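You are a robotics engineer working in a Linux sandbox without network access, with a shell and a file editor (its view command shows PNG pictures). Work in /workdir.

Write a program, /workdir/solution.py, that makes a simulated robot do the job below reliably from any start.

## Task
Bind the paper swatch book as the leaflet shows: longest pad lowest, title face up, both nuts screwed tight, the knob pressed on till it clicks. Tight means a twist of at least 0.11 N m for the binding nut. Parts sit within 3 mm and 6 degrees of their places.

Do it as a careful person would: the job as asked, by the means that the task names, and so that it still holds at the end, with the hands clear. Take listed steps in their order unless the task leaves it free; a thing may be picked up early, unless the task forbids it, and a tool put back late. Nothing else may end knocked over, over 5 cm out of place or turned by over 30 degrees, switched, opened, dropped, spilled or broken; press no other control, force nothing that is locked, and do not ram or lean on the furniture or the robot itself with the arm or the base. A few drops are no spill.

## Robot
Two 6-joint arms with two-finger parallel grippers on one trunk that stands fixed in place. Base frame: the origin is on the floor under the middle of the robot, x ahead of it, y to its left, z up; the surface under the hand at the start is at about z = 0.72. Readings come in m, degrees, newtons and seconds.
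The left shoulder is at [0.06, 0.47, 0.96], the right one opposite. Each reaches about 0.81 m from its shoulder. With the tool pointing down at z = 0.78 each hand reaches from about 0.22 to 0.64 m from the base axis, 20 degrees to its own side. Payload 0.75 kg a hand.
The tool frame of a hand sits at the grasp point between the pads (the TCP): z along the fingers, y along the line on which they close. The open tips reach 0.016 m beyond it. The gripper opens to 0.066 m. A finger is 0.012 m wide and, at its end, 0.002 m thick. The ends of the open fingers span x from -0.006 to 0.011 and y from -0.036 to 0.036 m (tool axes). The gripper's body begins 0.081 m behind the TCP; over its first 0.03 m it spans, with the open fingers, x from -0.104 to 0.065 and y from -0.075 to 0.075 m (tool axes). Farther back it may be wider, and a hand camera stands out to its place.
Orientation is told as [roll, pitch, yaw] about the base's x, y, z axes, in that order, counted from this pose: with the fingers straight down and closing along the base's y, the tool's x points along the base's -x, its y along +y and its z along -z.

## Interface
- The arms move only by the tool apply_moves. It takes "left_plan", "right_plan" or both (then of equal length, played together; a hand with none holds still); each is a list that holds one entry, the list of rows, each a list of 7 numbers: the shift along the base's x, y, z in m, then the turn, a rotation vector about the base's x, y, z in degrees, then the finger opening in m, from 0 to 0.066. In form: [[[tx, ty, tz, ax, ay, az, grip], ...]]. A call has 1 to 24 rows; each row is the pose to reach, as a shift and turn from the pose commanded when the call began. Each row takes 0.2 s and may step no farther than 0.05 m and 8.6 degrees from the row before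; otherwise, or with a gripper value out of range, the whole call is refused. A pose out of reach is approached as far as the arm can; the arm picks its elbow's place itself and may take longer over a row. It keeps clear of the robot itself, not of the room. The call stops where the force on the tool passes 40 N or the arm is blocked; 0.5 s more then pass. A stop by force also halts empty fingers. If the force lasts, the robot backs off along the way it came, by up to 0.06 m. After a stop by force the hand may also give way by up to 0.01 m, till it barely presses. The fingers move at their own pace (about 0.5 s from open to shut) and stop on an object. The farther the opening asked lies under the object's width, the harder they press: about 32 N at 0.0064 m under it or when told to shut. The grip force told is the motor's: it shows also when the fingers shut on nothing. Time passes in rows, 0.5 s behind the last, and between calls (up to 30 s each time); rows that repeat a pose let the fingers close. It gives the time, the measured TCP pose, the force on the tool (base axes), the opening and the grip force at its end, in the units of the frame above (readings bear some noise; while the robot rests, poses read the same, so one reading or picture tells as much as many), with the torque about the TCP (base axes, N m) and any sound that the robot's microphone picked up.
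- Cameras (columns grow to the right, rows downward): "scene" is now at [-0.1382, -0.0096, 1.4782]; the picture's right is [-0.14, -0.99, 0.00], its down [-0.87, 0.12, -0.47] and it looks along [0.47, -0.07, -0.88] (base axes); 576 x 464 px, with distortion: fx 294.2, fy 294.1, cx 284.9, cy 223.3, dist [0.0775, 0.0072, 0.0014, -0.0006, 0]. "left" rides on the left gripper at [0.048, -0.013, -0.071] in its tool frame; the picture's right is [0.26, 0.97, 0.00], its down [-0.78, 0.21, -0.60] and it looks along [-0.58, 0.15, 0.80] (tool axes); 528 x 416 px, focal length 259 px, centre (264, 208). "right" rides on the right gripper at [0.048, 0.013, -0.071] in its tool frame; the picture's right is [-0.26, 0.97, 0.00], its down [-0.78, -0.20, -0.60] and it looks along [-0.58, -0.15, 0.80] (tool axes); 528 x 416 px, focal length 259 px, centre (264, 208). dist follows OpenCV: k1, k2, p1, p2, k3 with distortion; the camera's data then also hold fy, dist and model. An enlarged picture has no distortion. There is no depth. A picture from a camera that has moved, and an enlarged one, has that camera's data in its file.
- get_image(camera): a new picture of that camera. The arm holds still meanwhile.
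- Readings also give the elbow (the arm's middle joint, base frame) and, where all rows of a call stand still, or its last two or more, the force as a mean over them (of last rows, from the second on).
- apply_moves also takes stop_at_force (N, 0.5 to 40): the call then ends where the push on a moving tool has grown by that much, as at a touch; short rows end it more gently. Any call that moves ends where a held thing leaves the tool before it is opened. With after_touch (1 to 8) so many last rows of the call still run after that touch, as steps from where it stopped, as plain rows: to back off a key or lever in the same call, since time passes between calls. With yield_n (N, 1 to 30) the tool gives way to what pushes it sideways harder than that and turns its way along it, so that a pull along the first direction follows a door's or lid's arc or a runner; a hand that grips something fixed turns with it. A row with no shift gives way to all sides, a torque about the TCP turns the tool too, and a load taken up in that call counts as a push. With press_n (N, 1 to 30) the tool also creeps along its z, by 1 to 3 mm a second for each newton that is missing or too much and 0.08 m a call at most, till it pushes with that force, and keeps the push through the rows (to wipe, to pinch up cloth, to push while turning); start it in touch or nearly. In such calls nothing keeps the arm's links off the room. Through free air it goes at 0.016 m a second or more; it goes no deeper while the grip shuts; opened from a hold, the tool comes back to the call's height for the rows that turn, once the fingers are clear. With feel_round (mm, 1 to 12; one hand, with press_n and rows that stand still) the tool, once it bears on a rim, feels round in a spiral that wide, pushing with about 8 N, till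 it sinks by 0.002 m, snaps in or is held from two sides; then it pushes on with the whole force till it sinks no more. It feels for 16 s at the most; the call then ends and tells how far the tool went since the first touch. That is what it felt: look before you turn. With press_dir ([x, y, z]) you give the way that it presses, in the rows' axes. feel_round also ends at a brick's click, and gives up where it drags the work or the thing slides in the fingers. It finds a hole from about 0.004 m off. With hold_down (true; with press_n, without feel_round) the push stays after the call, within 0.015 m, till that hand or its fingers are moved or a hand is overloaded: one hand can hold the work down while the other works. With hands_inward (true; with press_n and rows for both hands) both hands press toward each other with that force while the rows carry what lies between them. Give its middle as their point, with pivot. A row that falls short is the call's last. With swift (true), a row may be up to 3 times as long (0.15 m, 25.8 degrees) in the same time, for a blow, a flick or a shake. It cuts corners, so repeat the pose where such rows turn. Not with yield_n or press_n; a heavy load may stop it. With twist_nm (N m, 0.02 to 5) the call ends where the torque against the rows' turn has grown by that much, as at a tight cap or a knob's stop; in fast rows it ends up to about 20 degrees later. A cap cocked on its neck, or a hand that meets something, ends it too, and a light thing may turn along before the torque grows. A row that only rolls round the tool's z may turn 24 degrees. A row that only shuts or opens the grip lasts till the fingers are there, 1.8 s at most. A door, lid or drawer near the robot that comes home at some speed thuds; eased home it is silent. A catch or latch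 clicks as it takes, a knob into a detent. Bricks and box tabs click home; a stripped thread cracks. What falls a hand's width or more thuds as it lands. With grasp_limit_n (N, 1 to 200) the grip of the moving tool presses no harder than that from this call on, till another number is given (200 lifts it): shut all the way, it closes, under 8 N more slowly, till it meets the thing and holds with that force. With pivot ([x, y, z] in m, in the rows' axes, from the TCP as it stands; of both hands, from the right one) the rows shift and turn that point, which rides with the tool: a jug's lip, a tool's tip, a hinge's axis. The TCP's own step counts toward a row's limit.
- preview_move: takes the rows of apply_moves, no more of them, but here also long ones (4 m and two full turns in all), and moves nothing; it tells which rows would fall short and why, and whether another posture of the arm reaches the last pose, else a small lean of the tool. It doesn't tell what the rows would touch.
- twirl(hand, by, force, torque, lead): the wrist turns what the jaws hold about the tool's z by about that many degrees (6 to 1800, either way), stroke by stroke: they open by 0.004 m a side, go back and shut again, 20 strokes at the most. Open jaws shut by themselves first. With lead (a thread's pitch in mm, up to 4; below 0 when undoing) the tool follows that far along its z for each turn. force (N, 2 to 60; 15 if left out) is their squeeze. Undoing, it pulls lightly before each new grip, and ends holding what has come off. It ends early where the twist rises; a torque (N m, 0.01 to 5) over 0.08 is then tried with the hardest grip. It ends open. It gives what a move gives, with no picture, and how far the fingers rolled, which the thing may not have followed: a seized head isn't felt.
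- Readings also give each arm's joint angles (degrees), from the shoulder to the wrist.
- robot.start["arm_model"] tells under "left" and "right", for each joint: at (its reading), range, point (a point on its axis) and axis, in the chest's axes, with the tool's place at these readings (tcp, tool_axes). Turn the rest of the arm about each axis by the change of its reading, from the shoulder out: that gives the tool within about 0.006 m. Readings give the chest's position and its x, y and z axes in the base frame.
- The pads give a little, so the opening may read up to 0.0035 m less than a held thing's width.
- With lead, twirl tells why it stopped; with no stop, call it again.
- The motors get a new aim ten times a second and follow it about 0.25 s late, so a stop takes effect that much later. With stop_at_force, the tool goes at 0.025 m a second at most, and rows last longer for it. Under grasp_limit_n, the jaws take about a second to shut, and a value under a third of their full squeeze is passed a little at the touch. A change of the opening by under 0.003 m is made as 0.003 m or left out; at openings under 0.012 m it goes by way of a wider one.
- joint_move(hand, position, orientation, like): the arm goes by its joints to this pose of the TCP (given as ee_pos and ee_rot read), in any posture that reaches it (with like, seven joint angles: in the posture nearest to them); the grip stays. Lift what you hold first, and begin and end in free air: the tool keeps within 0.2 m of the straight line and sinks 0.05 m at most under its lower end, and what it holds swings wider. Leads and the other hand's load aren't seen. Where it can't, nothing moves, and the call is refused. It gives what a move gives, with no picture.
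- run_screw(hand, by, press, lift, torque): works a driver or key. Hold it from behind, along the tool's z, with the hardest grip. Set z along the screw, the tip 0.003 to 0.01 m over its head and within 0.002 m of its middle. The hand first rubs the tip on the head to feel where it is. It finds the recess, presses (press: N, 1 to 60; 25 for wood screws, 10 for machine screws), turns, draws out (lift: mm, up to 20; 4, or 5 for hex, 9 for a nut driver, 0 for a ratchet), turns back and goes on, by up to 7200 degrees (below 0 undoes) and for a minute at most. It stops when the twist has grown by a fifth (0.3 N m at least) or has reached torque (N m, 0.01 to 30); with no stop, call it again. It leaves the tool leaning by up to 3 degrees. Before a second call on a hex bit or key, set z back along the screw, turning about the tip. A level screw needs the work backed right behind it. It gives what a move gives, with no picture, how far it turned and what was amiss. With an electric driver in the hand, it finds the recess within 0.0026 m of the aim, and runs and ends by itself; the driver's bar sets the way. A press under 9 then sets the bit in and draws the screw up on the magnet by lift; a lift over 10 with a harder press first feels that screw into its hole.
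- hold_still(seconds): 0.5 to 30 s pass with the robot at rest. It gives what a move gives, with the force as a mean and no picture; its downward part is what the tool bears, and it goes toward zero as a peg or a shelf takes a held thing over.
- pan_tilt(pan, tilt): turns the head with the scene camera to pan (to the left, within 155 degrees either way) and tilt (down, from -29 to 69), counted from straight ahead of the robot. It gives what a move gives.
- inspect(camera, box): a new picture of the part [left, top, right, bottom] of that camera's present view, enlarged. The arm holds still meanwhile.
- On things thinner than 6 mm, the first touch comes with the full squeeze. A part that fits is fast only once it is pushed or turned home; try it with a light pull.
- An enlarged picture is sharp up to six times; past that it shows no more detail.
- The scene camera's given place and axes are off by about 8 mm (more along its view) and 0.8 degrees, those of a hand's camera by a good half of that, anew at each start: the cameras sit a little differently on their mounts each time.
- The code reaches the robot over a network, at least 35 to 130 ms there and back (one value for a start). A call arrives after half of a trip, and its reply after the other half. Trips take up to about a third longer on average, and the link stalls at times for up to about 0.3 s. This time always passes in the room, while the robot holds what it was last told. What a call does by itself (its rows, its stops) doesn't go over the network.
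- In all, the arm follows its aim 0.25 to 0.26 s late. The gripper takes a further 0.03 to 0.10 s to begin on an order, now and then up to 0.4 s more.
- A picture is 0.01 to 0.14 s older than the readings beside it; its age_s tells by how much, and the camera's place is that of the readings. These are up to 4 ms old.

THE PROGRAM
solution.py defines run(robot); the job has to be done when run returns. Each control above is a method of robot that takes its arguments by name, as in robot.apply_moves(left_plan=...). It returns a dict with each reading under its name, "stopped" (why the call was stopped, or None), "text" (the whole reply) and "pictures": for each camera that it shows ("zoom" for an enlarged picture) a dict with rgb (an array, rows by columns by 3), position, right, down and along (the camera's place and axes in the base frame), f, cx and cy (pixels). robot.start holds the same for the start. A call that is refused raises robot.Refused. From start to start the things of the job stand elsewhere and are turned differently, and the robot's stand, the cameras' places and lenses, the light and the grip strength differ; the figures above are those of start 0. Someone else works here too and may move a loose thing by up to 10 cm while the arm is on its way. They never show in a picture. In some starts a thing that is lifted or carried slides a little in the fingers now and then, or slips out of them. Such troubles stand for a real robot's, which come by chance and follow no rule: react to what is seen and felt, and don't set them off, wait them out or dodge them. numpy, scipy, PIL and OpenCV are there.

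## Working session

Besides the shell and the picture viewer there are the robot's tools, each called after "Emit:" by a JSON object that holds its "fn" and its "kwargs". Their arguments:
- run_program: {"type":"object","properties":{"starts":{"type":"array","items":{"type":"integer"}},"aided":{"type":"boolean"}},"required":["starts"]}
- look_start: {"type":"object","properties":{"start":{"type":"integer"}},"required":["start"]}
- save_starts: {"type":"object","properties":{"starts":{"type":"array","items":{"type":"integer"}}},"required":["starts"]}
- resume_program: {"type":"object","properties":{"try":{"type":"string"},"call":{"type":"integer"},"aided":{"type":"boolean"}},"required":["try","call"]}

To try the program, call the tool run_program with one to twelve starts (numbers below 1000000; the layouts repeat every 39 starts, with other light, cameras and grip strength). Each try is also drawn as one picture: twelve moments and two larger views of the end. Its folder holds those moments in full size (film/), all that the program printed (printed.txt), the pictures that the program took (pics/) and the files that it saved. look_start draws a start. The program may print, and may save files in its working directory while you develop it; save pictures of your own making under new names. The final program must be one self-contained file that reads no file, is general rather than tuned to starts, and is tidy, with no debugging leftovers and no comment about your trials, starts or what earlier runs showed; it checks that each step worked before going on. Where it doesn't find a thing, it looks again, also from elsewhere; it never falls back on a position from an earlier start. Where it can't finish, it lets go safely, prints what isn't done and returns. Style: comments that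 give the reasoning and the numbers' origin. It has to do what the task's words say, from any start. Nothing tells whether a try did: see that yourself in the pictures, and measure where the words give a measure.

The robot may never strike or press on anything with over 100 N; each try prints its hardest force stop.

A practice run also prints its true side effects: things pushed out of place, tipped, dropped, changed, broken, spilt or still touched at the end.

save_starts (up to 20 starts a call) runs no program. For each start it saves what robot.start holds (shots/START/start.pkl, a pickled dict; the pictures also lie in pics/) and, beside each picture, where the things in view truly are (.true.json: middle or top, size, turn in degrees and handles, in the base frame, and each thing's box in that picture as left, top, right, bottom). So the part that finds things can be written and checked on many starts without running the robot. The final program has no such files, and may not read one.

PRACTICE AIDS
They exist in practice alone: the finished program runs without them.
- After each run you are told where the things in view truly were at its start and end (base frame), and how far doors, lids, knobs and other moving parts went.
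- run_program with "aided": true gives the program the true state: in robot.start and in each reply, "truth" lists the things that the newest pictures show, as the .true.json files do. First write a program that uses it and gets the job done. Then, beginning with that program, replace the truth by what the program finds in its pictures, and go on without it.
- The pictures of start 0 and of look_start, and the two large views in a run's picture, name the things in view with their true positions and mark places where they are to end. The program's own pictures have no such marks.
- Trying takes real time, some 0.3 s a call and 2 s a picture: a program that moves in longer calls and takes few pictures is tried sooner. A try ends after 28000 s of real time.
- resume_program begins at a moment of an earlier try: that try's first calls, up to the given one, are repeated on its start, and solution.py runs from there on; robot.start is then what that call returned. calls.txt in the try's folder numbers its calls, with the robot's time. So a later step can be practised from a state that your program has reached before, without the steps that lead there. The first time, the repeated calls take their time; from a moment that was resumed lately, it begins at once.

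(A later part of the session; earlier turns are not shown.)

```bash
cd /workdir && ls && wc -l src/*.py && cat src/a_head.py src/b_arm.py
```

```text
__pycache__
build.sh
dev
m1.png
mont.py
pics
runs
shots
solution.py
src
start0
truthtab.py
tt.txt
v.png
v1.png
v2.png
  148 src/a_head.py
  234 src/b_arm.py
  338 src/c_vision.py
   86 src/d_survey.py
  147 src/e_kit.py
  175 src/f_plan.py
  439 src/g_job.py
   79 src/z_dev.py
 1646 total
"""Bind the paper swatch book.

The hand cameras survey the kit, and the same pictures calibrate both arms. The right hand then
threads the pads (longest first), the front cover and the spine strip onto the posts, screws both
nuts tight and presses the knob on. What it cannot reach is first ferried to a free spot.
Lengths are in m and angles in radians unless a name or a comment says otherwise.
"""
import itertools
from collections import namedtuple
from contextlib import suppress

import cv2
import numpy as np
from scipy.ndimage import gaussian_filter1d, map_coordinates, maximum_filter
from scipy.optimize import least_squares
from scipy.spatial.transform import Rotation

MM = 0.001
DEG = np.pi / 180
UP = np.array([0.0, 0.0, 1.0])

# The kit's sizes, measured in hand camera pictures. Where the parts lie is always looked up.
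WIDTH = 52 * MM                          # of every sheet
HEAD = 12 * MM                           # from the holes to the sheet's near end
HOLE_Y, HOLE_R = 15 * MM, 3.5 * MM
SHEETS = [("%d mm pad" % n, n * MM, 3.9 * MM) for n in range(142, 77, -8)] + [
    ("front cover", 68 * MM, 3 * MM), ("spine strip", 24 * MM, 3 * MM)]   # in the leaflet's order
BACK_LENGTH, BACK_TOP = 172 * MM, 6 * MM
POST_TOP, POST_R = 57.8 * MM, 2.92 * MM
SHOULDER = 12 * MM                       # under a post's tip, where its thread ends
THREAD, PITCH = 6.4 * MM, MM             # a nut's way from where the thread takes it to its seat; M6
TIGHT = 0.11                             # N m, from the task
PIN_TOP, PIN_R, PIN_X = 16 * MM, 2.8 * MM, -148 * MM
JIG_X, JIG_HALF, JIG_TOP = -74 * MM, (98.2 * MM, 38.6 * MM), 4.5 * MM
BOARD_X, BOARD_HALF, BOARD_THICK = -54 * MM, (150 * MM, 370 * MM), 9 * MM
RISER_TOP, RISER_HALF = 10 * MM, 18 * MM   # the block that each sheet starts on, 0.6 of its length
WORKSPACE = np.array([(0.16, -0.68), (0.78, 0.58)])      # two corners of all that the arms reach
STAND_X, STAND_Z = 0.175, 0.835          # the front edge of the plate that carries the arms
TABLE_Z = 0.72                           # from the task; the survey refines it
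# Round parts as (radius, height) from the foot upward.
POST_TIP = np.array([(POST_R, POST_TOP - 1.6 * MM), (2.03 * MM, POST_TOP)])
PIN = np.array([(PIN_R, BACK_TOP), (PIN_R, PIN_TOP - MM), (1.92 * MM, PIN_TOP)])
NUT = MM * np.array([(7.65, 0), (7.65, 12.8)])           # halfway up its knurls
KNOB_NECK = MM * np.array([(7.4, 0), (7.4, 9.5)])
KNOB_HEAD = MM * np.array([(7.4, 9.5), (8.5, 11.3), (9, 13.3), (8.8, 15.2), (8, 16.4), (6, 17)])
NUT_BORE = 3.2 * MM

# The gripper, from the task's figures and the fingers' outline in the hand cameras.
TIPS = MM * np.array([2.5, 0, 16])       # the point between the fingertips, in the tool's frame
TIP_HALF = 5.1 * MM                      # half of a fingertip's width
OPEN = 66 * MM
DOWN = np.diag([-1.0, 1.0, -1.0])        # the tool's axes at roll = pitch = yaw = 0


class Trouble(Exception):
    """A step did not work out; the text tells what was seen or felt."""


class Lost(Trouble):
    """The part in work is not where it was thought to be."""


class Impasse(Exception):
    """The job cannot go on, and trying again would not help."""


# ---------------------------------------------------------------------------------- geometry

def rot_x(a):
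    return np.array([[1, 0, 0], [0, np.cos(a), -np.sin(a)], [0, np.sin(a), np.cos(a)]])


def rot_y(a):
    return np.array([[np.cos(a), 0, np.sin(a)], [0, 1, 0], [-np.sin(a), 0, np.cos(a)]])


def rot_z(a):
    return np.array([[np.cos(a), -np.sin(a), 0], [np.sin(a), np.cos(a), 0], [0, 0, 1]])


def rot(vector):
    return cv2.Rodrigues(np.asarray(vector, float))[0]


def rotvec(matrix):
    return Rotation.from_matrix(matrix).as_rotvec()


def unit(v):
    return v / np.maximum(np.linalg.norm(v, axis=-1, keepdims=True), 1e-12)


def first(items):
    return items[0]


def grid(*axes):
    return np.array(list(itertools.product(*axes)), float)


class Pose:
    """A rigid motion. `a @ b` chains two of them, `a(points)` moves points."""

    def __init__(self, p=(0, 0, 0), R=np.eye(3)):
        self.p, self.R = np.array(p, float), R

    def __matmul__(self, other):
        return Pose(self(other.p), self.R @ other.R)

    def __call__(self, points):
        return np.asarray(points) @ self.R.T + self.p

    def inv(self):
        return Pose(-self.p @ self.R, self.R.T)

    def shifted(self, by):
        return Pose(self.p + by, self.R)

    def raised(self, by):
        return self.shifted(by * UP)

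    @property
    def yaw(self):
        return np.arctan2(self.R[1, 0], self.R[0, 0])

    @property
    def tilt(self):
        return np.arccos(np.clip(self.R[2, 2], -1, 1))


def flat(x, y, z, yaw=0.0):
    return Pose((x, y, z), rot_z(yaw))


def hand_pose(tips, heading, lean):
    """The tool with its fingertips at `tips`, its camera on the side of `heading`, pointing that way by `lean`.

    The fingers close level and across the heading. A lean of about 30 degrees lets the camera look
    straight down on what they hold.
    """
    R = rot_z(heading) @ rot_y(-lean) @ rot_x(np.pi)
    return Pose(tips - R @ TIPS, R)


def finger_points(opening, side, depths):
    """Corners of a finger's cross-sections at these depths behind its tip (tool frame)."""
    return TIPS + [(x * (TIP_HALF + 0.2 * d), side * (opening / 2 + y), -d) for d in depths
                   for x in (-1, 0, 1) for y in (0, max(2 * MM, 0.5 * MM + 0.4 * d))]

# -------------------------------------------------------------------------------------- arms

class Chain:
    """Closed-form kinematics of an arm: waist, shoulder, elbow and a spherical wrist."""
    JOINTS = [0, 1, 3, 4, 5, 6]          # the third of the seven readings is a fixed joint
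    FLANGE = rot_y(-np.pi / 2) @ DOWN

    def __init__(self, model, chest):
        points = np.array(model["point"]) + chest
        upper = points[3] - points[1]
        self.shoulder = points[1]
        self.mirror = np.sign(model["axis"][0][2])       # the left arm's roll joints count back
        self.upper = np.linalg.norm(upper)
        self.crook = np.arccos(upper[2] / self.upper) - model["at"][1] * DEG
        self.fore = np.linalg.norm(points[5] - points[3])
        self.hand = np.linalg.norm(model["tcp"] + chest - points[5])
        self.range = np.array(model["range"])[self.JOINTS] * DEG

    def forward(self, q):
        waist = rot_z(self.mirror * q[0])
        fore = waist @ rot_y(q[1] + q[2] - np.pi / 2)
        R = fore @ rot_x(self.mirror * q[3]) @ rot_y(q[4]) @ rot_x(self.mirror * q[5]) @ self.FLANGE
        elbow = self.shoulder + self.upper * (waist @ rot_y(q[1] + self.crook))[:, 2]
        return Pose(elbow + self.fore * fore[:, 0] + self.hand * R[:, 2], R)

    def wrist(self, tool):
        return tool.p - self.hand * tool.R[:, 2] - self.shoulder

    def inverse(self, tool):
        """The elbow-up joint angles for this pose; of a stretched arm if it is too far."""
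        w = self.wrist(tool)
        d = min(np.linalg.norm(w), self.upper + self.fore - 1e-6)
        waist = np.arctan2(w[1], w[0])
        pitch = (np.arccos(unit(w)[2])
                 - np.arccos((self.upper ** 2 + d * d - self.fore ** 2) / (2 * self.upper * d)))
        bend = np.arccos((d * d - self.upper ** 2 - self.fore ** 2) / (2 * self.upper * self.fore))
        M = (rot_z(waist) @ rot_y(pitch + bend - np.pi / 2)).T @ tool.R @ self.FLANGE.T
        return np.array([self.mirror * waist, pitch - self.crook, bend + self.crook,
                         self.mirror * np.arctan2(M[1, 0], -M[2, 0]), np.arccos(np.clip(M[0, 0], -1, 1)),
                         self.mirror * np.arctan2(M[0, 1], M[0, 2])])


class Arm:
    """One arm, moved in true coordinates.

    Two errors are made up for. The readings are off by an offset in each joint, and the camera
    sits off its told place: `calibration` holds both. And each soft joint rests behind its
    command, by one lag after moving up and by another after moving down: `lag` learns these.
    """
    TYPICAL_LAG = DEG * np.array([[-0.25, -1.7, -0.95, -0.2, -0.2, -0.38], [0.25, -0.4, -0.1, 0.1, 0.05, 0.36]])
    LAG_SPREAD = DEG * np.array([0.35, 0.7, 0.45, 0.25, 0.2, 0.25])
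    STIFFNESS = 250                                      # N m per radian, of shoulder and elbow alike

    def __init__(self, robot, name):
        self.robot, self.name = robot, name
        self.chain = Chain(robot.start["arm_model"][name], np.array(robot.start["chest position"]))
        self.side = -self.chain.mirror                   # +1 for the left arm
        self.calibration = np.zeros(9)                   # joint offsets, then the camera's turn
        self.lag = self.TYPICAL_LAG.copy()
        self.opening = OPEN
        self.part = self.held = None                     # what it holds, and that in the tool's frame
        self.heard = ""
        self.take_readings(robot.start)
        self.command, self.adrift = self.q, True         # adrift: the command is only guessed
        picture = robot.start["pictures"][name]
        u, _, v = np.linalg.svd(np.array([picture[k] for k in ("right", "down", "along")]).T)
        self.seat = self.chain.forward(self.q).inv() @ Pose(picture["position"], u @ v)

    def take_readings(self, reply):
        self.reply = reply
        self.heard += str(reply.get("heard", ""))
        R = Rotation.from_euler("xyz", self.reading("ee_rot"), degrees=True).as_matrix() @ DOWN
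        self.q = self.chain.inverse(Pose(self.reading("ee_pos"), R))

    def order(self, control, **arguments):
        try:
            self.take_readings(getattr(self.robot, control)(**arguments))
        except self.robot.Refused as refusal:
            self.command, self.adrift = self.aim(self.q, np.zeros(6)), True
            raise Trouble("the %s arm refused a move (%s)" % (self.name, refusal))

    def reading(self, key):
        return self.reply[self.name + "_" + key]

    @property
    def bears(self):
        """Whether something pushes the hand up. In free air the joints' friction shows as up to 4.5 N."""
        return self.reading("ft_force")[2] > 5

    def tool_at(self, q):
        return self.chain.forward(q + self.calibration[:6])

    @property
    def tool(self):
        return self.tool_at(self.q)

    @property
    def mount(self):
        """The camera in the tool's frame. It is turned about the fingertips, whose place in its view is known."""
        return Pose(TIPS, rot(self.calibration[6:])) @ self.seat.shifted(-TIPS)

    def joints_for(self, tool):
        return self.chain.inverse(tool) - self.calibration[:6]

    def reaches(self, tool):
        """Within the joints' ranges, with room for the lag, and clear of both singular postures."""
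        if np.linalg.norm(self.chain.wrist(tool)) > self.chain.upper + self.chain.fore:
            return False
        q = self.joints_for(tool)
        margin = DEG * np.array([3, 2, 0, 50, 3, 2.5])
        return bool(np.all(q > self.chain.range[:, 0] + margin) and np.all(q < self.chain.range[:, 1] - margin)
                    and q[2] - self.chain.crook > 20 * DEG and q[4] > 7 * DEG)

    def aim(self, q, way):
        """The command under which the joints come to rest at q, when they have moved this `way`."""
        return q + self.lag.mean(0) + np.clip(way / (0.06 * DEG), -1, 1) * (self.lag[1] - self.lag[0]) / 2

    def learn(self, way):
        """After a move through free air, the joints' distance from their command is their lag."""
        # The two wrist rolls stand in for each other, the more so the straighter the wrist is.
        rolls = 0.2 * np.sin(self.q[4]) ** 2
        for lag, moved in zip(self.lag, (way < -0.06 * DEG, way > 0.06 * DEG)):
            lag += moved * [0.35, 0.35, 0.2, rolls, 0.15, rolls] * np.clip(self.command - self.q - lag, -0.6 * DEG, 0.6 * DEG)
        self.lag = np.clip(self.lag, self.TYPICAL_LAG - self.LAG_SPREAD, self.TYPICAL_LAG + self.LAG_SPREAD)

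    def go(self, tool):
        """Move by the joints, from free air to free air."""
        way = self.joints_for(tool) - self.q
        self.command = self.aim(self.q + way, way)
        pose = self.chain.forward(self.command)
        self.order("joint_move", hand=self.name, position=pose.p.tolist(), like=np.insert(self.command / DEG, 2, 0).tolist(),
                   orientation=Rotation.from_matrix(pose.R @ DOWN).as_euler("xyz", degrees=True).tolist())
        self.adrift = False
        if not self.stopped():
            self.learn(way)

    def stopped(self):
        """After a stop the motors hold the arm where it is."""
        if self.reply["stopped"]:
            self.command, self.adrift = self.aim(self.q, np.zeros(6)), True
        return self.reply["stopped"]

    def play(self, commands, **options):
        """Send joint commands as rows. Rows count from the last command, so that is kept track of."""
        steps = []
        for a, b in zip([self.command] + commands, commands):
            change = self.chain.forward(a).inv() @ self.chain.forward(b)
            n = 1 + int(max(np.linalg.norm(change.p) / (42 * MM), np.linalg.norm(rotvec(change.R)) / (8 * DEG)))
            steps += [a + (b - a) * (i + 1) / n for i in range(n)]
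        for begin in range(0, len(steps), 24):
            start, rows = self.chain.forward(self.command), []
            for self.command in steps[begin:begin + 24]:
                pose = self.chain.forward(self.command)
                rows.append([*(pose.p - start.p), *(rotvec(pose.R @ start.R.T) / DEG), self.opening])
            self.order("apply_moves", **{self.name + "_plan": [np.array(rows).tolist()]}, **options)
            if self.stopped():
                break
        return self.reply

    def follow(self, tools, **options):
        path = [self.q] + [self.joints_for(tool) for tool in tools]
        return self.play([self.aim(b, (b - a) * len(tools)) for a, b in zip(path, path[1:])], **options)

    def straight(self, goal, free=False):
        """Shift the tool along a straight line; gives how far above the goal it stays."""
        way, turns = goal.p - self.tool.p, self.joints_for(goal) - self.q
        n = 2 + int(np.linalg.norm(way) / (7 * MM))
        self.follow([goal.shifted(-way * i / n) for i in reversed(range(n))])
        if free and not self.bears and not self.adrift:
            self.learn(turns)
        return self.miss(goal)[2]

    def miss(self, goal):
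        return self.tool(TIPS) - goal(TIPS)

    def settle(self, tool, within):
        """Come down on a pose in free air till it is hit closely: each approach scatters by about 0.6 mm."""
        for attempt in range(8):
            if self.miss(tool)[2] < 5 * MM:
                self.straight(tool.raised(7 * MM), True)
            if self.straight(tool, True) > 3 * MM and self.bears and attempt:
                raise Trouble("something keeps the %s hand from coming down" % self.name)
            if np.linalg.norm(self.miss(tool) * (1, 1, 0.4)) < within * (1 + 0.1 * attempt):
                break

    def touch_down(self, tool):
        """Come down on this pose and on, 2 mm at a time, till the hand no longer follows."""
        before = np.inf
        for deeper in MM * np.arange(2, 13, 2):
            self.straight(tool.raised(-deeper))
            height = self.miss(tool)[2]
            if before - height < 0.6 * MM and height + deeper > 2 * MM:
                break
            before = height

    def levers(self):
        """How far the fingertips sink for each radian of each joint."""
        return np.array([(self.tool(TIPS) - self.tool_at(self.q + nudge)(TIPS))[2] for nudge in 1e-5 * np.eye(6)]) / 1e-5

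    def nod(self, depth):
        """The turn of the shoulder joint alone that lowers the fingertips by this much."""
        return np.eye(6)[1] * depth / self.levers()[1]

    def dip(self, depth):
        """Sink by the shoulder alone. That keeps the aim: in short moves the other joints stick, then jump."""
        way = self.nod(depth)
        self.play([self.aim(self.q + way * share, way) for share in (0.5, 1)])

    def push(self, forces):
        """Press straight down with each of these forces (N) in turn, for as long as the caller asks for more.

        A lower command alone would also push outward, so each joint is wound up by its own lever.
        """
        q, levers = self.q, self.levers()
        for force in forces:
            yield self.play([self.aim(q, levers * (0, 1, 1, 0, 0, 0)) + force * levers / self.STIFFNESS] * 2)

    def fingers(self, opening, limit=200):
        """Open or shut the fingers; gives the opening that they reach."""
        self.opening = opening
        self.play([self.command] * 2, grasp_limit_n=limit)
        return self.reading("grip_width")

    def look(self, at=None, zoom=1.0):
        """A picture, enlarged round the point `at` if asked."""
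        if zoom == 1:
            return View(self, self.robot.get_image(camera=self.name)["pictures"][self.name])
        whole = View(self, self.robot.start["pictures"][self.name])
        half = whole.size / zoom / 2
        middle = np.clip(whole.project(at), half, whole.size - half)
        box = np.r_[middle - half, middle + half].astype(int).tolist()
        return View(self, self.robot.inspect(camera=self.name, box=box)["pictures"]["zoom"])
```

```bash
cd /workdir && cat src/c_vision.py
```

```text
# ------------------------------------------------------------------------ outlines of the parts
# An outline is a function of the camera's place in the part's frame. It gives points on the edges
# that show from there, and the edges' directions. A sheet's frame and the book's have their origin
# between the holes, at the underside, with x toward the near end; a round part's is at its foot.

def join(*edges):
    return np.vstack([e[0] for e in edges]), np.vstack([e[1] for e in edges])


def line(a, b, step=3 * MM):
    a, b = np.array(a), np.array(b)
    n = max(2, int(np.linalg.norm(b - a) / step))
    return a + np.linspace(0, 1, n)[:, None] * (b - a), np.tile(unit(b - a), (n, 1))


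def circle(x, y, z, r, n=16):
    a = np.arange(n) * 2 * np.pi / n
    return np.c_[x + r * np.cos(a), y + r * np.sin(a), np.full(n, z)], np.c_[-np.sin(a), np.cos(a), 0 * a]


def slab(eye, x0, x1, half, top, bottom):
    """The sides of a slab, without its rounded corners: the lower edge where the side shows."""
    c = 4 * MM
    sides = [line((x0 + c, y, z), (x1 - c, y, z)) for y in (-half, half)
             for z in [bottom if eye[1] / y > 1 else top]]
    ends = [line((x, c - half, z), (x, half - c, z)) for x, shows in ((x0, eye[0] < x0), (x1, eye[0] > x1))
            for z in [bottom if shows else top]]
    return sides + ends


def silhouette(eye, profile, x=0.0, y=0.0, step=1.5 * MM):
    """The outline of a convex round body: the hull of its circles as seen from the eye."""
    points = np.vstack([circle(x, y, z, r, 48)[0] for r, z in profile])
    seen = np.float32((points - eye)[:, :2] / (points - eye)[:, 2:] * (profile[-1][1] - eye[2]))
    order = cv2.convexHull(seen, returnPoints=False)[:, 0]
    order = np.r_[order, order[0]]
    length = np.r_[0, np.cumsum(np.linalg.norm(np.diff(seen[order], axis=0), axis=1))]
    at = np.arange(0, length[-1], step)
    here, ahead, behind = (np.transpose([np.interp(at + d, length, c, period=length[-1]) for c in points[order].T])
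                           for d in (0, step / 3, -step / 3))
    return here, unit(ahead - behind)


def beside(eye, edges, centre, radius, side=1):
    """Those edges that, seen from the eye, lie outside a level circle; inside it with `side` -1."""
    points, ways = edges
    crossing = points + (eye - points) * ((centre[2] - points[:, 2]) / (eye[2] - points[:, 2]))[:, None]
    keep = side * (np.linalg.norm(crossing - centre, axis=1) - radius) > 0
    return points[keep], ways[keep]


def sheet_outline(length, thick):
    def outline(eye):
        # A hole's wall has the sheet's colour, so the clear edge is that of what shows through both rims.
        rims = [beside(eye, circle(0, y, z, HOLE_R, 20), (0, y, thick - z), HOLE_R, -1)
                for y in (-HOLE_Y, HOLE_Y) for z in (0, thick)]
        return join(*slab(eye, HEAD - length, HEAD, WIDTH / 2, thick, 0), *rims)
    return outline


def top_outline(length, thick):
    """A sheet's upper edges alone: on the stack, its lower ones merge with the next sheet's."""
    return lambda eye: join(*slab(eye, HEAD - length, HEAD, WIDTH / 2, thick, thick))


def back_outline(eye):
    return join(*slab(eye, HEAD - BACK_LENGTH, HEAD, WIDTH / 2, BACK_TOP, BACK_TOP),
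                *slab(eye, JIG_X - JIG_HALF[0], JIG_X + JIG_HALF[0], JIG_HALF[1], JIG_TOP, 0))


def stud_outline(eye, x, y, profile):
    """A post or the pin: its silhouette without the foot, and the rim of its flat tip."""
    points, ways = silhouette(eye, profile, x, y, 0.7 * MM)
    keep = points[:, 2] > profile[0, 1] + 0.1 * MM
    return join((points[keep], ways[keep]), circle(x, y, profile[-1, 1], profile[-1, 0], 20))


def posts_outline(bare, sides=(-1, 1)):
    """The posts, of which the length `bare` shows; lower down than 20 mm they tell nothing more."""
    profile = np.vstack([(POST_R, POST_TOP - min(bare, 20 * MM)), POST_TIP])
    return lambda eye: join(*(stud_outline(eye, 0, side * HOLE_Y, profile) for side in sides))


def pin_outline(eye):
    return stud_outline(eye, PIN_X, 0, PIN)


def nut_outline(eye):
    return join(silhouette(eye, NUT), circle(0, 0, NUT[-1, 1], NUT_BORE, 24))


def knob_outline(eye):
    return join(*(beside(eye, silhouette(eye, own, step=MM), height * UP, radius + 0.5 * MM)
                  for own, (radius, height) in ((KNOB_HEAD, KNOB_NECK[0]), (KNOB_NECK, KNOB_HEAD[2]))))


# ------------------------------------------------------------------------------------ pictures

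def edge_field(tones):
    """Each pixel's edge direction as a doubled angle, the same for a step up and down; weak edges count less."""
    tones = cv2.GaussianBlur(tones, (0, 0), 0.5)
    slope = (cv2.Sobel(tones, cv2.CV_32F, 0, 1) + 1j * cv2.Sobel(tones, cv2.CV_32F, 1, 0)) / 8
    return np.sum(slope ** 2, 2) / (np.sum(np.abs(slope) ** 2, 2) + 0.25 ** 2)


class View:
    """A hand camera's picture. Its pose follows the arm's calibration, also a later one."""

    def __init__(self, arm, picture):
        self.arm, self.q, self.rgb = arm, arm.q, picture["rgb"]
        self.f, self.centre = picture["f"], np.array([picture["cx"], picture["cy"]])
        self.size = np.array(self.rgb.shape[1::-1])
        self.zoom = self.f / arm.robot.start["pictures"][arm.name]["f"]
        self.opening = arm.reading("grip_width")
        # The square root evens out the grain, and the edges' strength in light and shade.
        self.tones = cv2.GaussianBlur(np.sqrt(self.rgb.astype(np.float32) + 4), (0, 0), 0.7)
        self.hidden = np.zeros(self.rgb.shape[:2], np.uint8)
        for side in (-1, 1):
            corners = finger_points(self.opening, side, (0, 66 * MM))
            self.hide(arm.tool(np.vstack([corners, corners[6:] + (-25 * MM, side * 6 * MM, 0)])))   # its base bulges

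    @property
    def camera(self):
        return self.arm.tool_at(self.q) @ self.arm.mount

    def camera_slopes(self):
        """How the camera shifts and turns with each number of the calibration."""
        camera, calibration, slopes = self.camera, self.arm.calibration, []
        for nudge in 1e-5 * np.eye(len(calibration)):
            self.arm.calibration = calibration + nudge
            slopes.append(np.r_[self.camera.p - camera.p, rotvec(self.camera.R @ camera.R.T)] / 1e-5)
        self.arm.calibration = calibration
        return np.transpose(slopes)

    def pixels(self, in_camera):
        return self.centre + self.f * in_camera[..., :2] / np.maximum(in_camera[..., 2:], 5 * MM)

    def project(self, points):
        return self.pixels(self.camera.inv()(points))

    def hide(self, corners):
        """Leave out what lies behind the body with these corners, and 1 mm round it."""
        hull = cv2.convexHull(np.int32(self.project(corners)))
        cv2.fillConvexPoly(self.hidden, hull, 1)
        cv2.polylines(self.hidden, [hull], True, 1, 1 + int(5 * self.zoom))

    def clear(self, pixels):
        """Which pixels lie well within the picture and are not hidden."""
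        inside = np.all((pixels > 5) & (pixels < self.size - 5), axis=-1)
        return inside & (self.sample(self.hidden, pixels, cv2.INTER_NEAREST) == 0)

    @staticmethod
    def sample(image, pixels, how=cv2.INTER_LINEAR):
        at = np.float32(np.clip(pixels, -9999, 9999) - 0.5).reshape(len(pixels), -1, 2)
        return cv2.remap(image, at, None, how).reshape(pixels.shape[:-1] + image.shape[2:])

    def colour(self, points):
        return np.median(self.sample(self.rgb, self.project(points)), axis=0) + 1.0

    def edges(self, pose, outline, reach):
        """Look across the outline, up to `reach` to either side, for the edges in the picture.

        Gives the outline's points in view, the pixels found, their normals and which are real.
        """
        to_camera = self.camera.inv() @ pose
        points, ways = outline(to_camera.inv().p)
        pixels = self.pixels(to_camera(points))
        keep = self.clear(pixels)
        points, pixels = points[keep], pixels[keep]
        if not keep.any():
            return points, pixels, pixels, np.zeros(0, bool)
        along = unit(self.pixels(to_camera(points + 0.1 * MM * ways[keep])) - pixels)
        normal = along[:, ::-1] * (1, -1)
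        reach = max(1.5, reach * self.f / np.median(to_camera(points)[:, 2]))
        steps = np.arange(-reach - 2, reach + 2, 0.5)
        across = pixels[:, None] + steps[:, None] * normal[:, None]
        profile = sum(self.sample(self.tones, across + k * along[:, None]) for k in (-1, 0, 1)) / 3
        slope = 2 * np.linalg.norm(gaussian_filter1d(profile, 1.2 * self.zoom ** 0.4, axis=1, order=1), axis=2)
        peaks = slope[:, 1:-1] * (slope[:, 1:-1] >= np.maximum(slope[:, :-2], slope[:, 2:]))
        best = np.argmax(np.sqrt(peaks) * np.exp(-0.7 * (steps[1:-1] / reach) ** 2), axis=1)
        rows = np.arange(len(points))
        low, top, high = (slope[rows, best + k] for k in range(3))
        offset = steps[best + 1] + 0.25 * (low - high) / np.minimum(low - 2 * top + high, -1e-6)
        real = peaks[rows, best] > 0.16 / self.zoom ** 0.3           # grain and cork stay under this
        return points, pixels + np.clip(offset, -reach - 2, reach + 2)[:, None] * normal, normal, real


def misses(view, pose, points, pixels, normal):
    """How far the found edges lie from the outline, in pixels of the plain picture."""
    return np.sum((view.project(pose(points)) - pixels) * normal, axis=1) / view.zoom ** 0.6


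def support(views, pose, outline):
    """The share of the outline in view that lies on edges, and the share that is in view."""
    on_edge = in_view = 0
    for view in views:
        points, pixels, normal, real = view.edges(pose, outline, 0.5 * MM)
        on_edge += np.sum(real & (np.abs(misses(view, pose, points, pixels, normal)) < 0.9))
        in_view += len(points)
    return on_edge / max(in_view, 1), in_view / len(outline(pose.inv()(views[0].camera.p))[0]) / len(views)


def edge_terms(view, pose, points, pixels, normal, real, search):
    """For a least squares step: the misses, their weights and their slopes by a shift of the points."""
    camera = view.camera
    local = camera.inv()(pose(points))
    scale = view.f / local[:, 2] / view.zoom ** 0.6
    slope = scale[:, None] * np.c_[normal, -np.sum(normal * local[:, :2], 1) / local[:, 2]] @ camera.R.T
    miss = misses(view, pose, points, pixels, normal)
    # Edges are good to about half a pixel; the far-off ones belong to something else.
    return miss, real / 0.5 ** 2 / (1 + (miss / np.maximum(0.5, scale * search / 3)) ** 2), slope


def fit(views, pose, outline, doubt, reach=3 * MM):
    """Move the outline onto the edges in the views, searching less widely in each round.

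    `doubt` tells how far the pose may be off: a shift along its own axes, then a turn about them.
    """
    start, change, doubt = pose, np.zeros(6), np.maximum(doubt, 1e-7)
    for search in np.geomspace(reach, 0.4 * MM, 5):
        found = [(view, view.edges(pose, outline, search)) for view in views]
        for _ in range(3):
            H, b = np.diag(1 / doubt ** 2), -change / doubt ** 2
            for view, edges in found:
                if len(edges[0]):
                    miss, weight, slope = edge_terms(view, pose, *edges, search)
                    J = np.c_[slope @ start.R, np.cross(edges[0], slope @ pose.R)]
                    H, b = H + J.T * weight @ J, b - J.T * weight @ miss
            change = change + np.linalg.solve(H, b)
            pose = start @ Pose(change[:3], rot(change[3:]))
    return pose


def best_fit(views, starts, outline, doubt, reach=3 * MM):
    """The support and the pose of the first clearly good fit from these starts, or else of the best."""
    found = []
    for start in starts:
        pose = fit(views, start, outline, doubt, reach)
        found.append((support(views, pose, outline)[0], pose))
        if found[-1][0] > 0.75:
            break
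    return max(found, key=first)


def scan(view, poses, outline, shifts):
    """Of these poses, each shifted along its own axes by each of `shifts`, the one that lies best on edges."""
    field, found = edge_field(view.tones), []
    field = np.dstack([field.real, field.imag])
    for pose in poses:
        to_camera = view.camera.inv() @ pose
        points, ways = outline(to_camera.inv().p)
        pixels = view.pixels(to_camera(points + shifts[:, None]))
        along = unit(view.pixels(to_camera(points + 0.1 * MM * ways)) - view.pixels(to_camera(points))) @ (1, 1j)
        agreement = (view.sample(field, pixels) @ (1, 1j) * along ** 2).real
        # A hidden point tells nothing either way. Of near equals, the smaller shift is the likelier.
        score = np.where(view.clear(pixels), agreement, 0.4).mean(1) - 0.05 * np.sum(shifts ** 2, 1) / np.max(shifts) ** 2
        found.append((score.max(), pose @ Pose(shifts[score.argmax()])))
    return max(found, key=first)[1]


def square(reach, step, heights=(0,)):
    across = np.arange(-reach, reach + step / 2, step)
    return grid(across, across, heights)


def doubt_of(across, height, yaw=0.0, tilt=0.0):
    return np.array([across, across, height, tilt, tilt, yaw])


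class Plan:
    """The views redrawn from straight above, for things at height z, in 1 mm pixels.

    `field` is the mean of their edge fields, in which the edges at other heights blur out.
    """

    def __init__(self, views, z, area=WORKSPACE):
        self.z, self.corner = z, area[0]
        self.shape = tuple(np.int32((area[1] - area[0]) / MM))
        grid = np.float32(self.place(np.stack(np.mgrid[:self.shape[0], :self.shape[1]], -1)))
        self.field, self.weight = np.zeros(self.shape, np.complex64), np.zeros(self.shape, np.float32)
        for view in views:
            pixels, rays = view.project(grid), grid - view.camera.p
            steep = np.float32(-unit(rays)[..., 2])
            seen = cv2.erode(np.uint8(view.clear(pixels) & (steep > 0.55)), np.ones((9, 9)))
            weight = seen * steep ** 4
            self.field += weight * edge_field(view.sample(view.tones, pixels))
            self.weight += weight
        self.field /= self.weight + 0.02

    def place(self, cells):
        xy = self.corner + np.asarray(cells) * MM
        return np.concatenate([xy, np.full(xy.shape[:-1] + (1,), self.z)], -1)

    def agreement(self, pose, points, ways):
        """How well the edges agree with this piece of an outline (1 at best)."""
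        cells = np.clip(np.int32(np.round((pose(points)[:, :2] - self.corner) / MM)), 0, np.array(self.shape) - 1)
        return -np.mean(self.field[tuple(cells.T)] * (ways @ pose.R.T @ (1, -1j, 0)) ** 2).real

    def match(self, points, ways):
        """The agreement with this outline for each place."""
        size = int(np.abs(points[:, :2]).max() / MM) + 2
        kernel = np.zeros((2 * size + 1,) * 2, np.complex64)
        np.add.at(kernel, tuple(np.int32(np.round(points[:, :2] / MM)).T + size), -(ways @ (1, 1j, 0)) ** 2)
        kernel /= len(points)
        return sum(cv2.filter2D(np.ascontiguousarray(part(self.field)), -1, np.ascontiguousarray(part(kernel)))
                   for part in (np.real, np.imag))

    def peaks(self, score, least):
        """Where the score has its peaks, best first."""
        cells = np.argwhere((score == maximum_filter(score, 9)) & (score > least))
        cells = cells[np.all((cells > 1) & (cells < np.array(self.shape) - 2), axis=1)]
        cells = cells[np.argsort(-score[tuple(cells.T)])]
        slopes = [(score[tuple((cells + d).T)], score[tuple((cells - d).T)]) for d in ((1, 0), (0, 1))]
        fine = [(a - b) / 2 / np.maximum(2 * score[tuple(cells.T)] - a - b, 1e-6) for a, b in slopes]
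        return self.place(cells + np.transpose(fine))

    def rings(self, radius, least):
        return self.peaks(self.match(*circle(0, 0, 0, radius, 64)), least)

    def hole_pairs(self, least):
        holes = self.rings(0.87 * HOLE_R, least)[:80]                # seen aslant, they look smaller
        return [(a, b) for a, b in itertools.combinations(holes, 2)
                if abs(np.linalg.norm(a - b) - 2 * HOLE_Y) < 3.5 * MM]

    def sheets(self, length):
        """Poses, at the plan's height, where a sheet of this length may lie, each with its score."""
        if not hasattr(self, "pairs"):
            self.pairs = self.hole_pairs(0.25)
        left, right, end, head = slab(np.zeros(3), HEAD - length, HEAD, WIDTH / 2, 0, 0)
        sides, found = join(left, right, head), []
        for a, b in self.pairs:
            yaw = np.arctan2(a[0] - b[0], b[1] - a[1])
            poses = [flat(*(a + b) / 2, yaw + turn + bit * DEG) for turn in (0, np.pi) for bit in range(-4, 5)]
            # All sheets agree on the sides as far as they go; the far end tells the length.
            found.append(max((((self.agreement(pose, *sides) + self.agreement(pose, *end)) / 2, pose)
                              for pose in poses), key=first))
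        return sorted(found, key=first, reverse=True)
```

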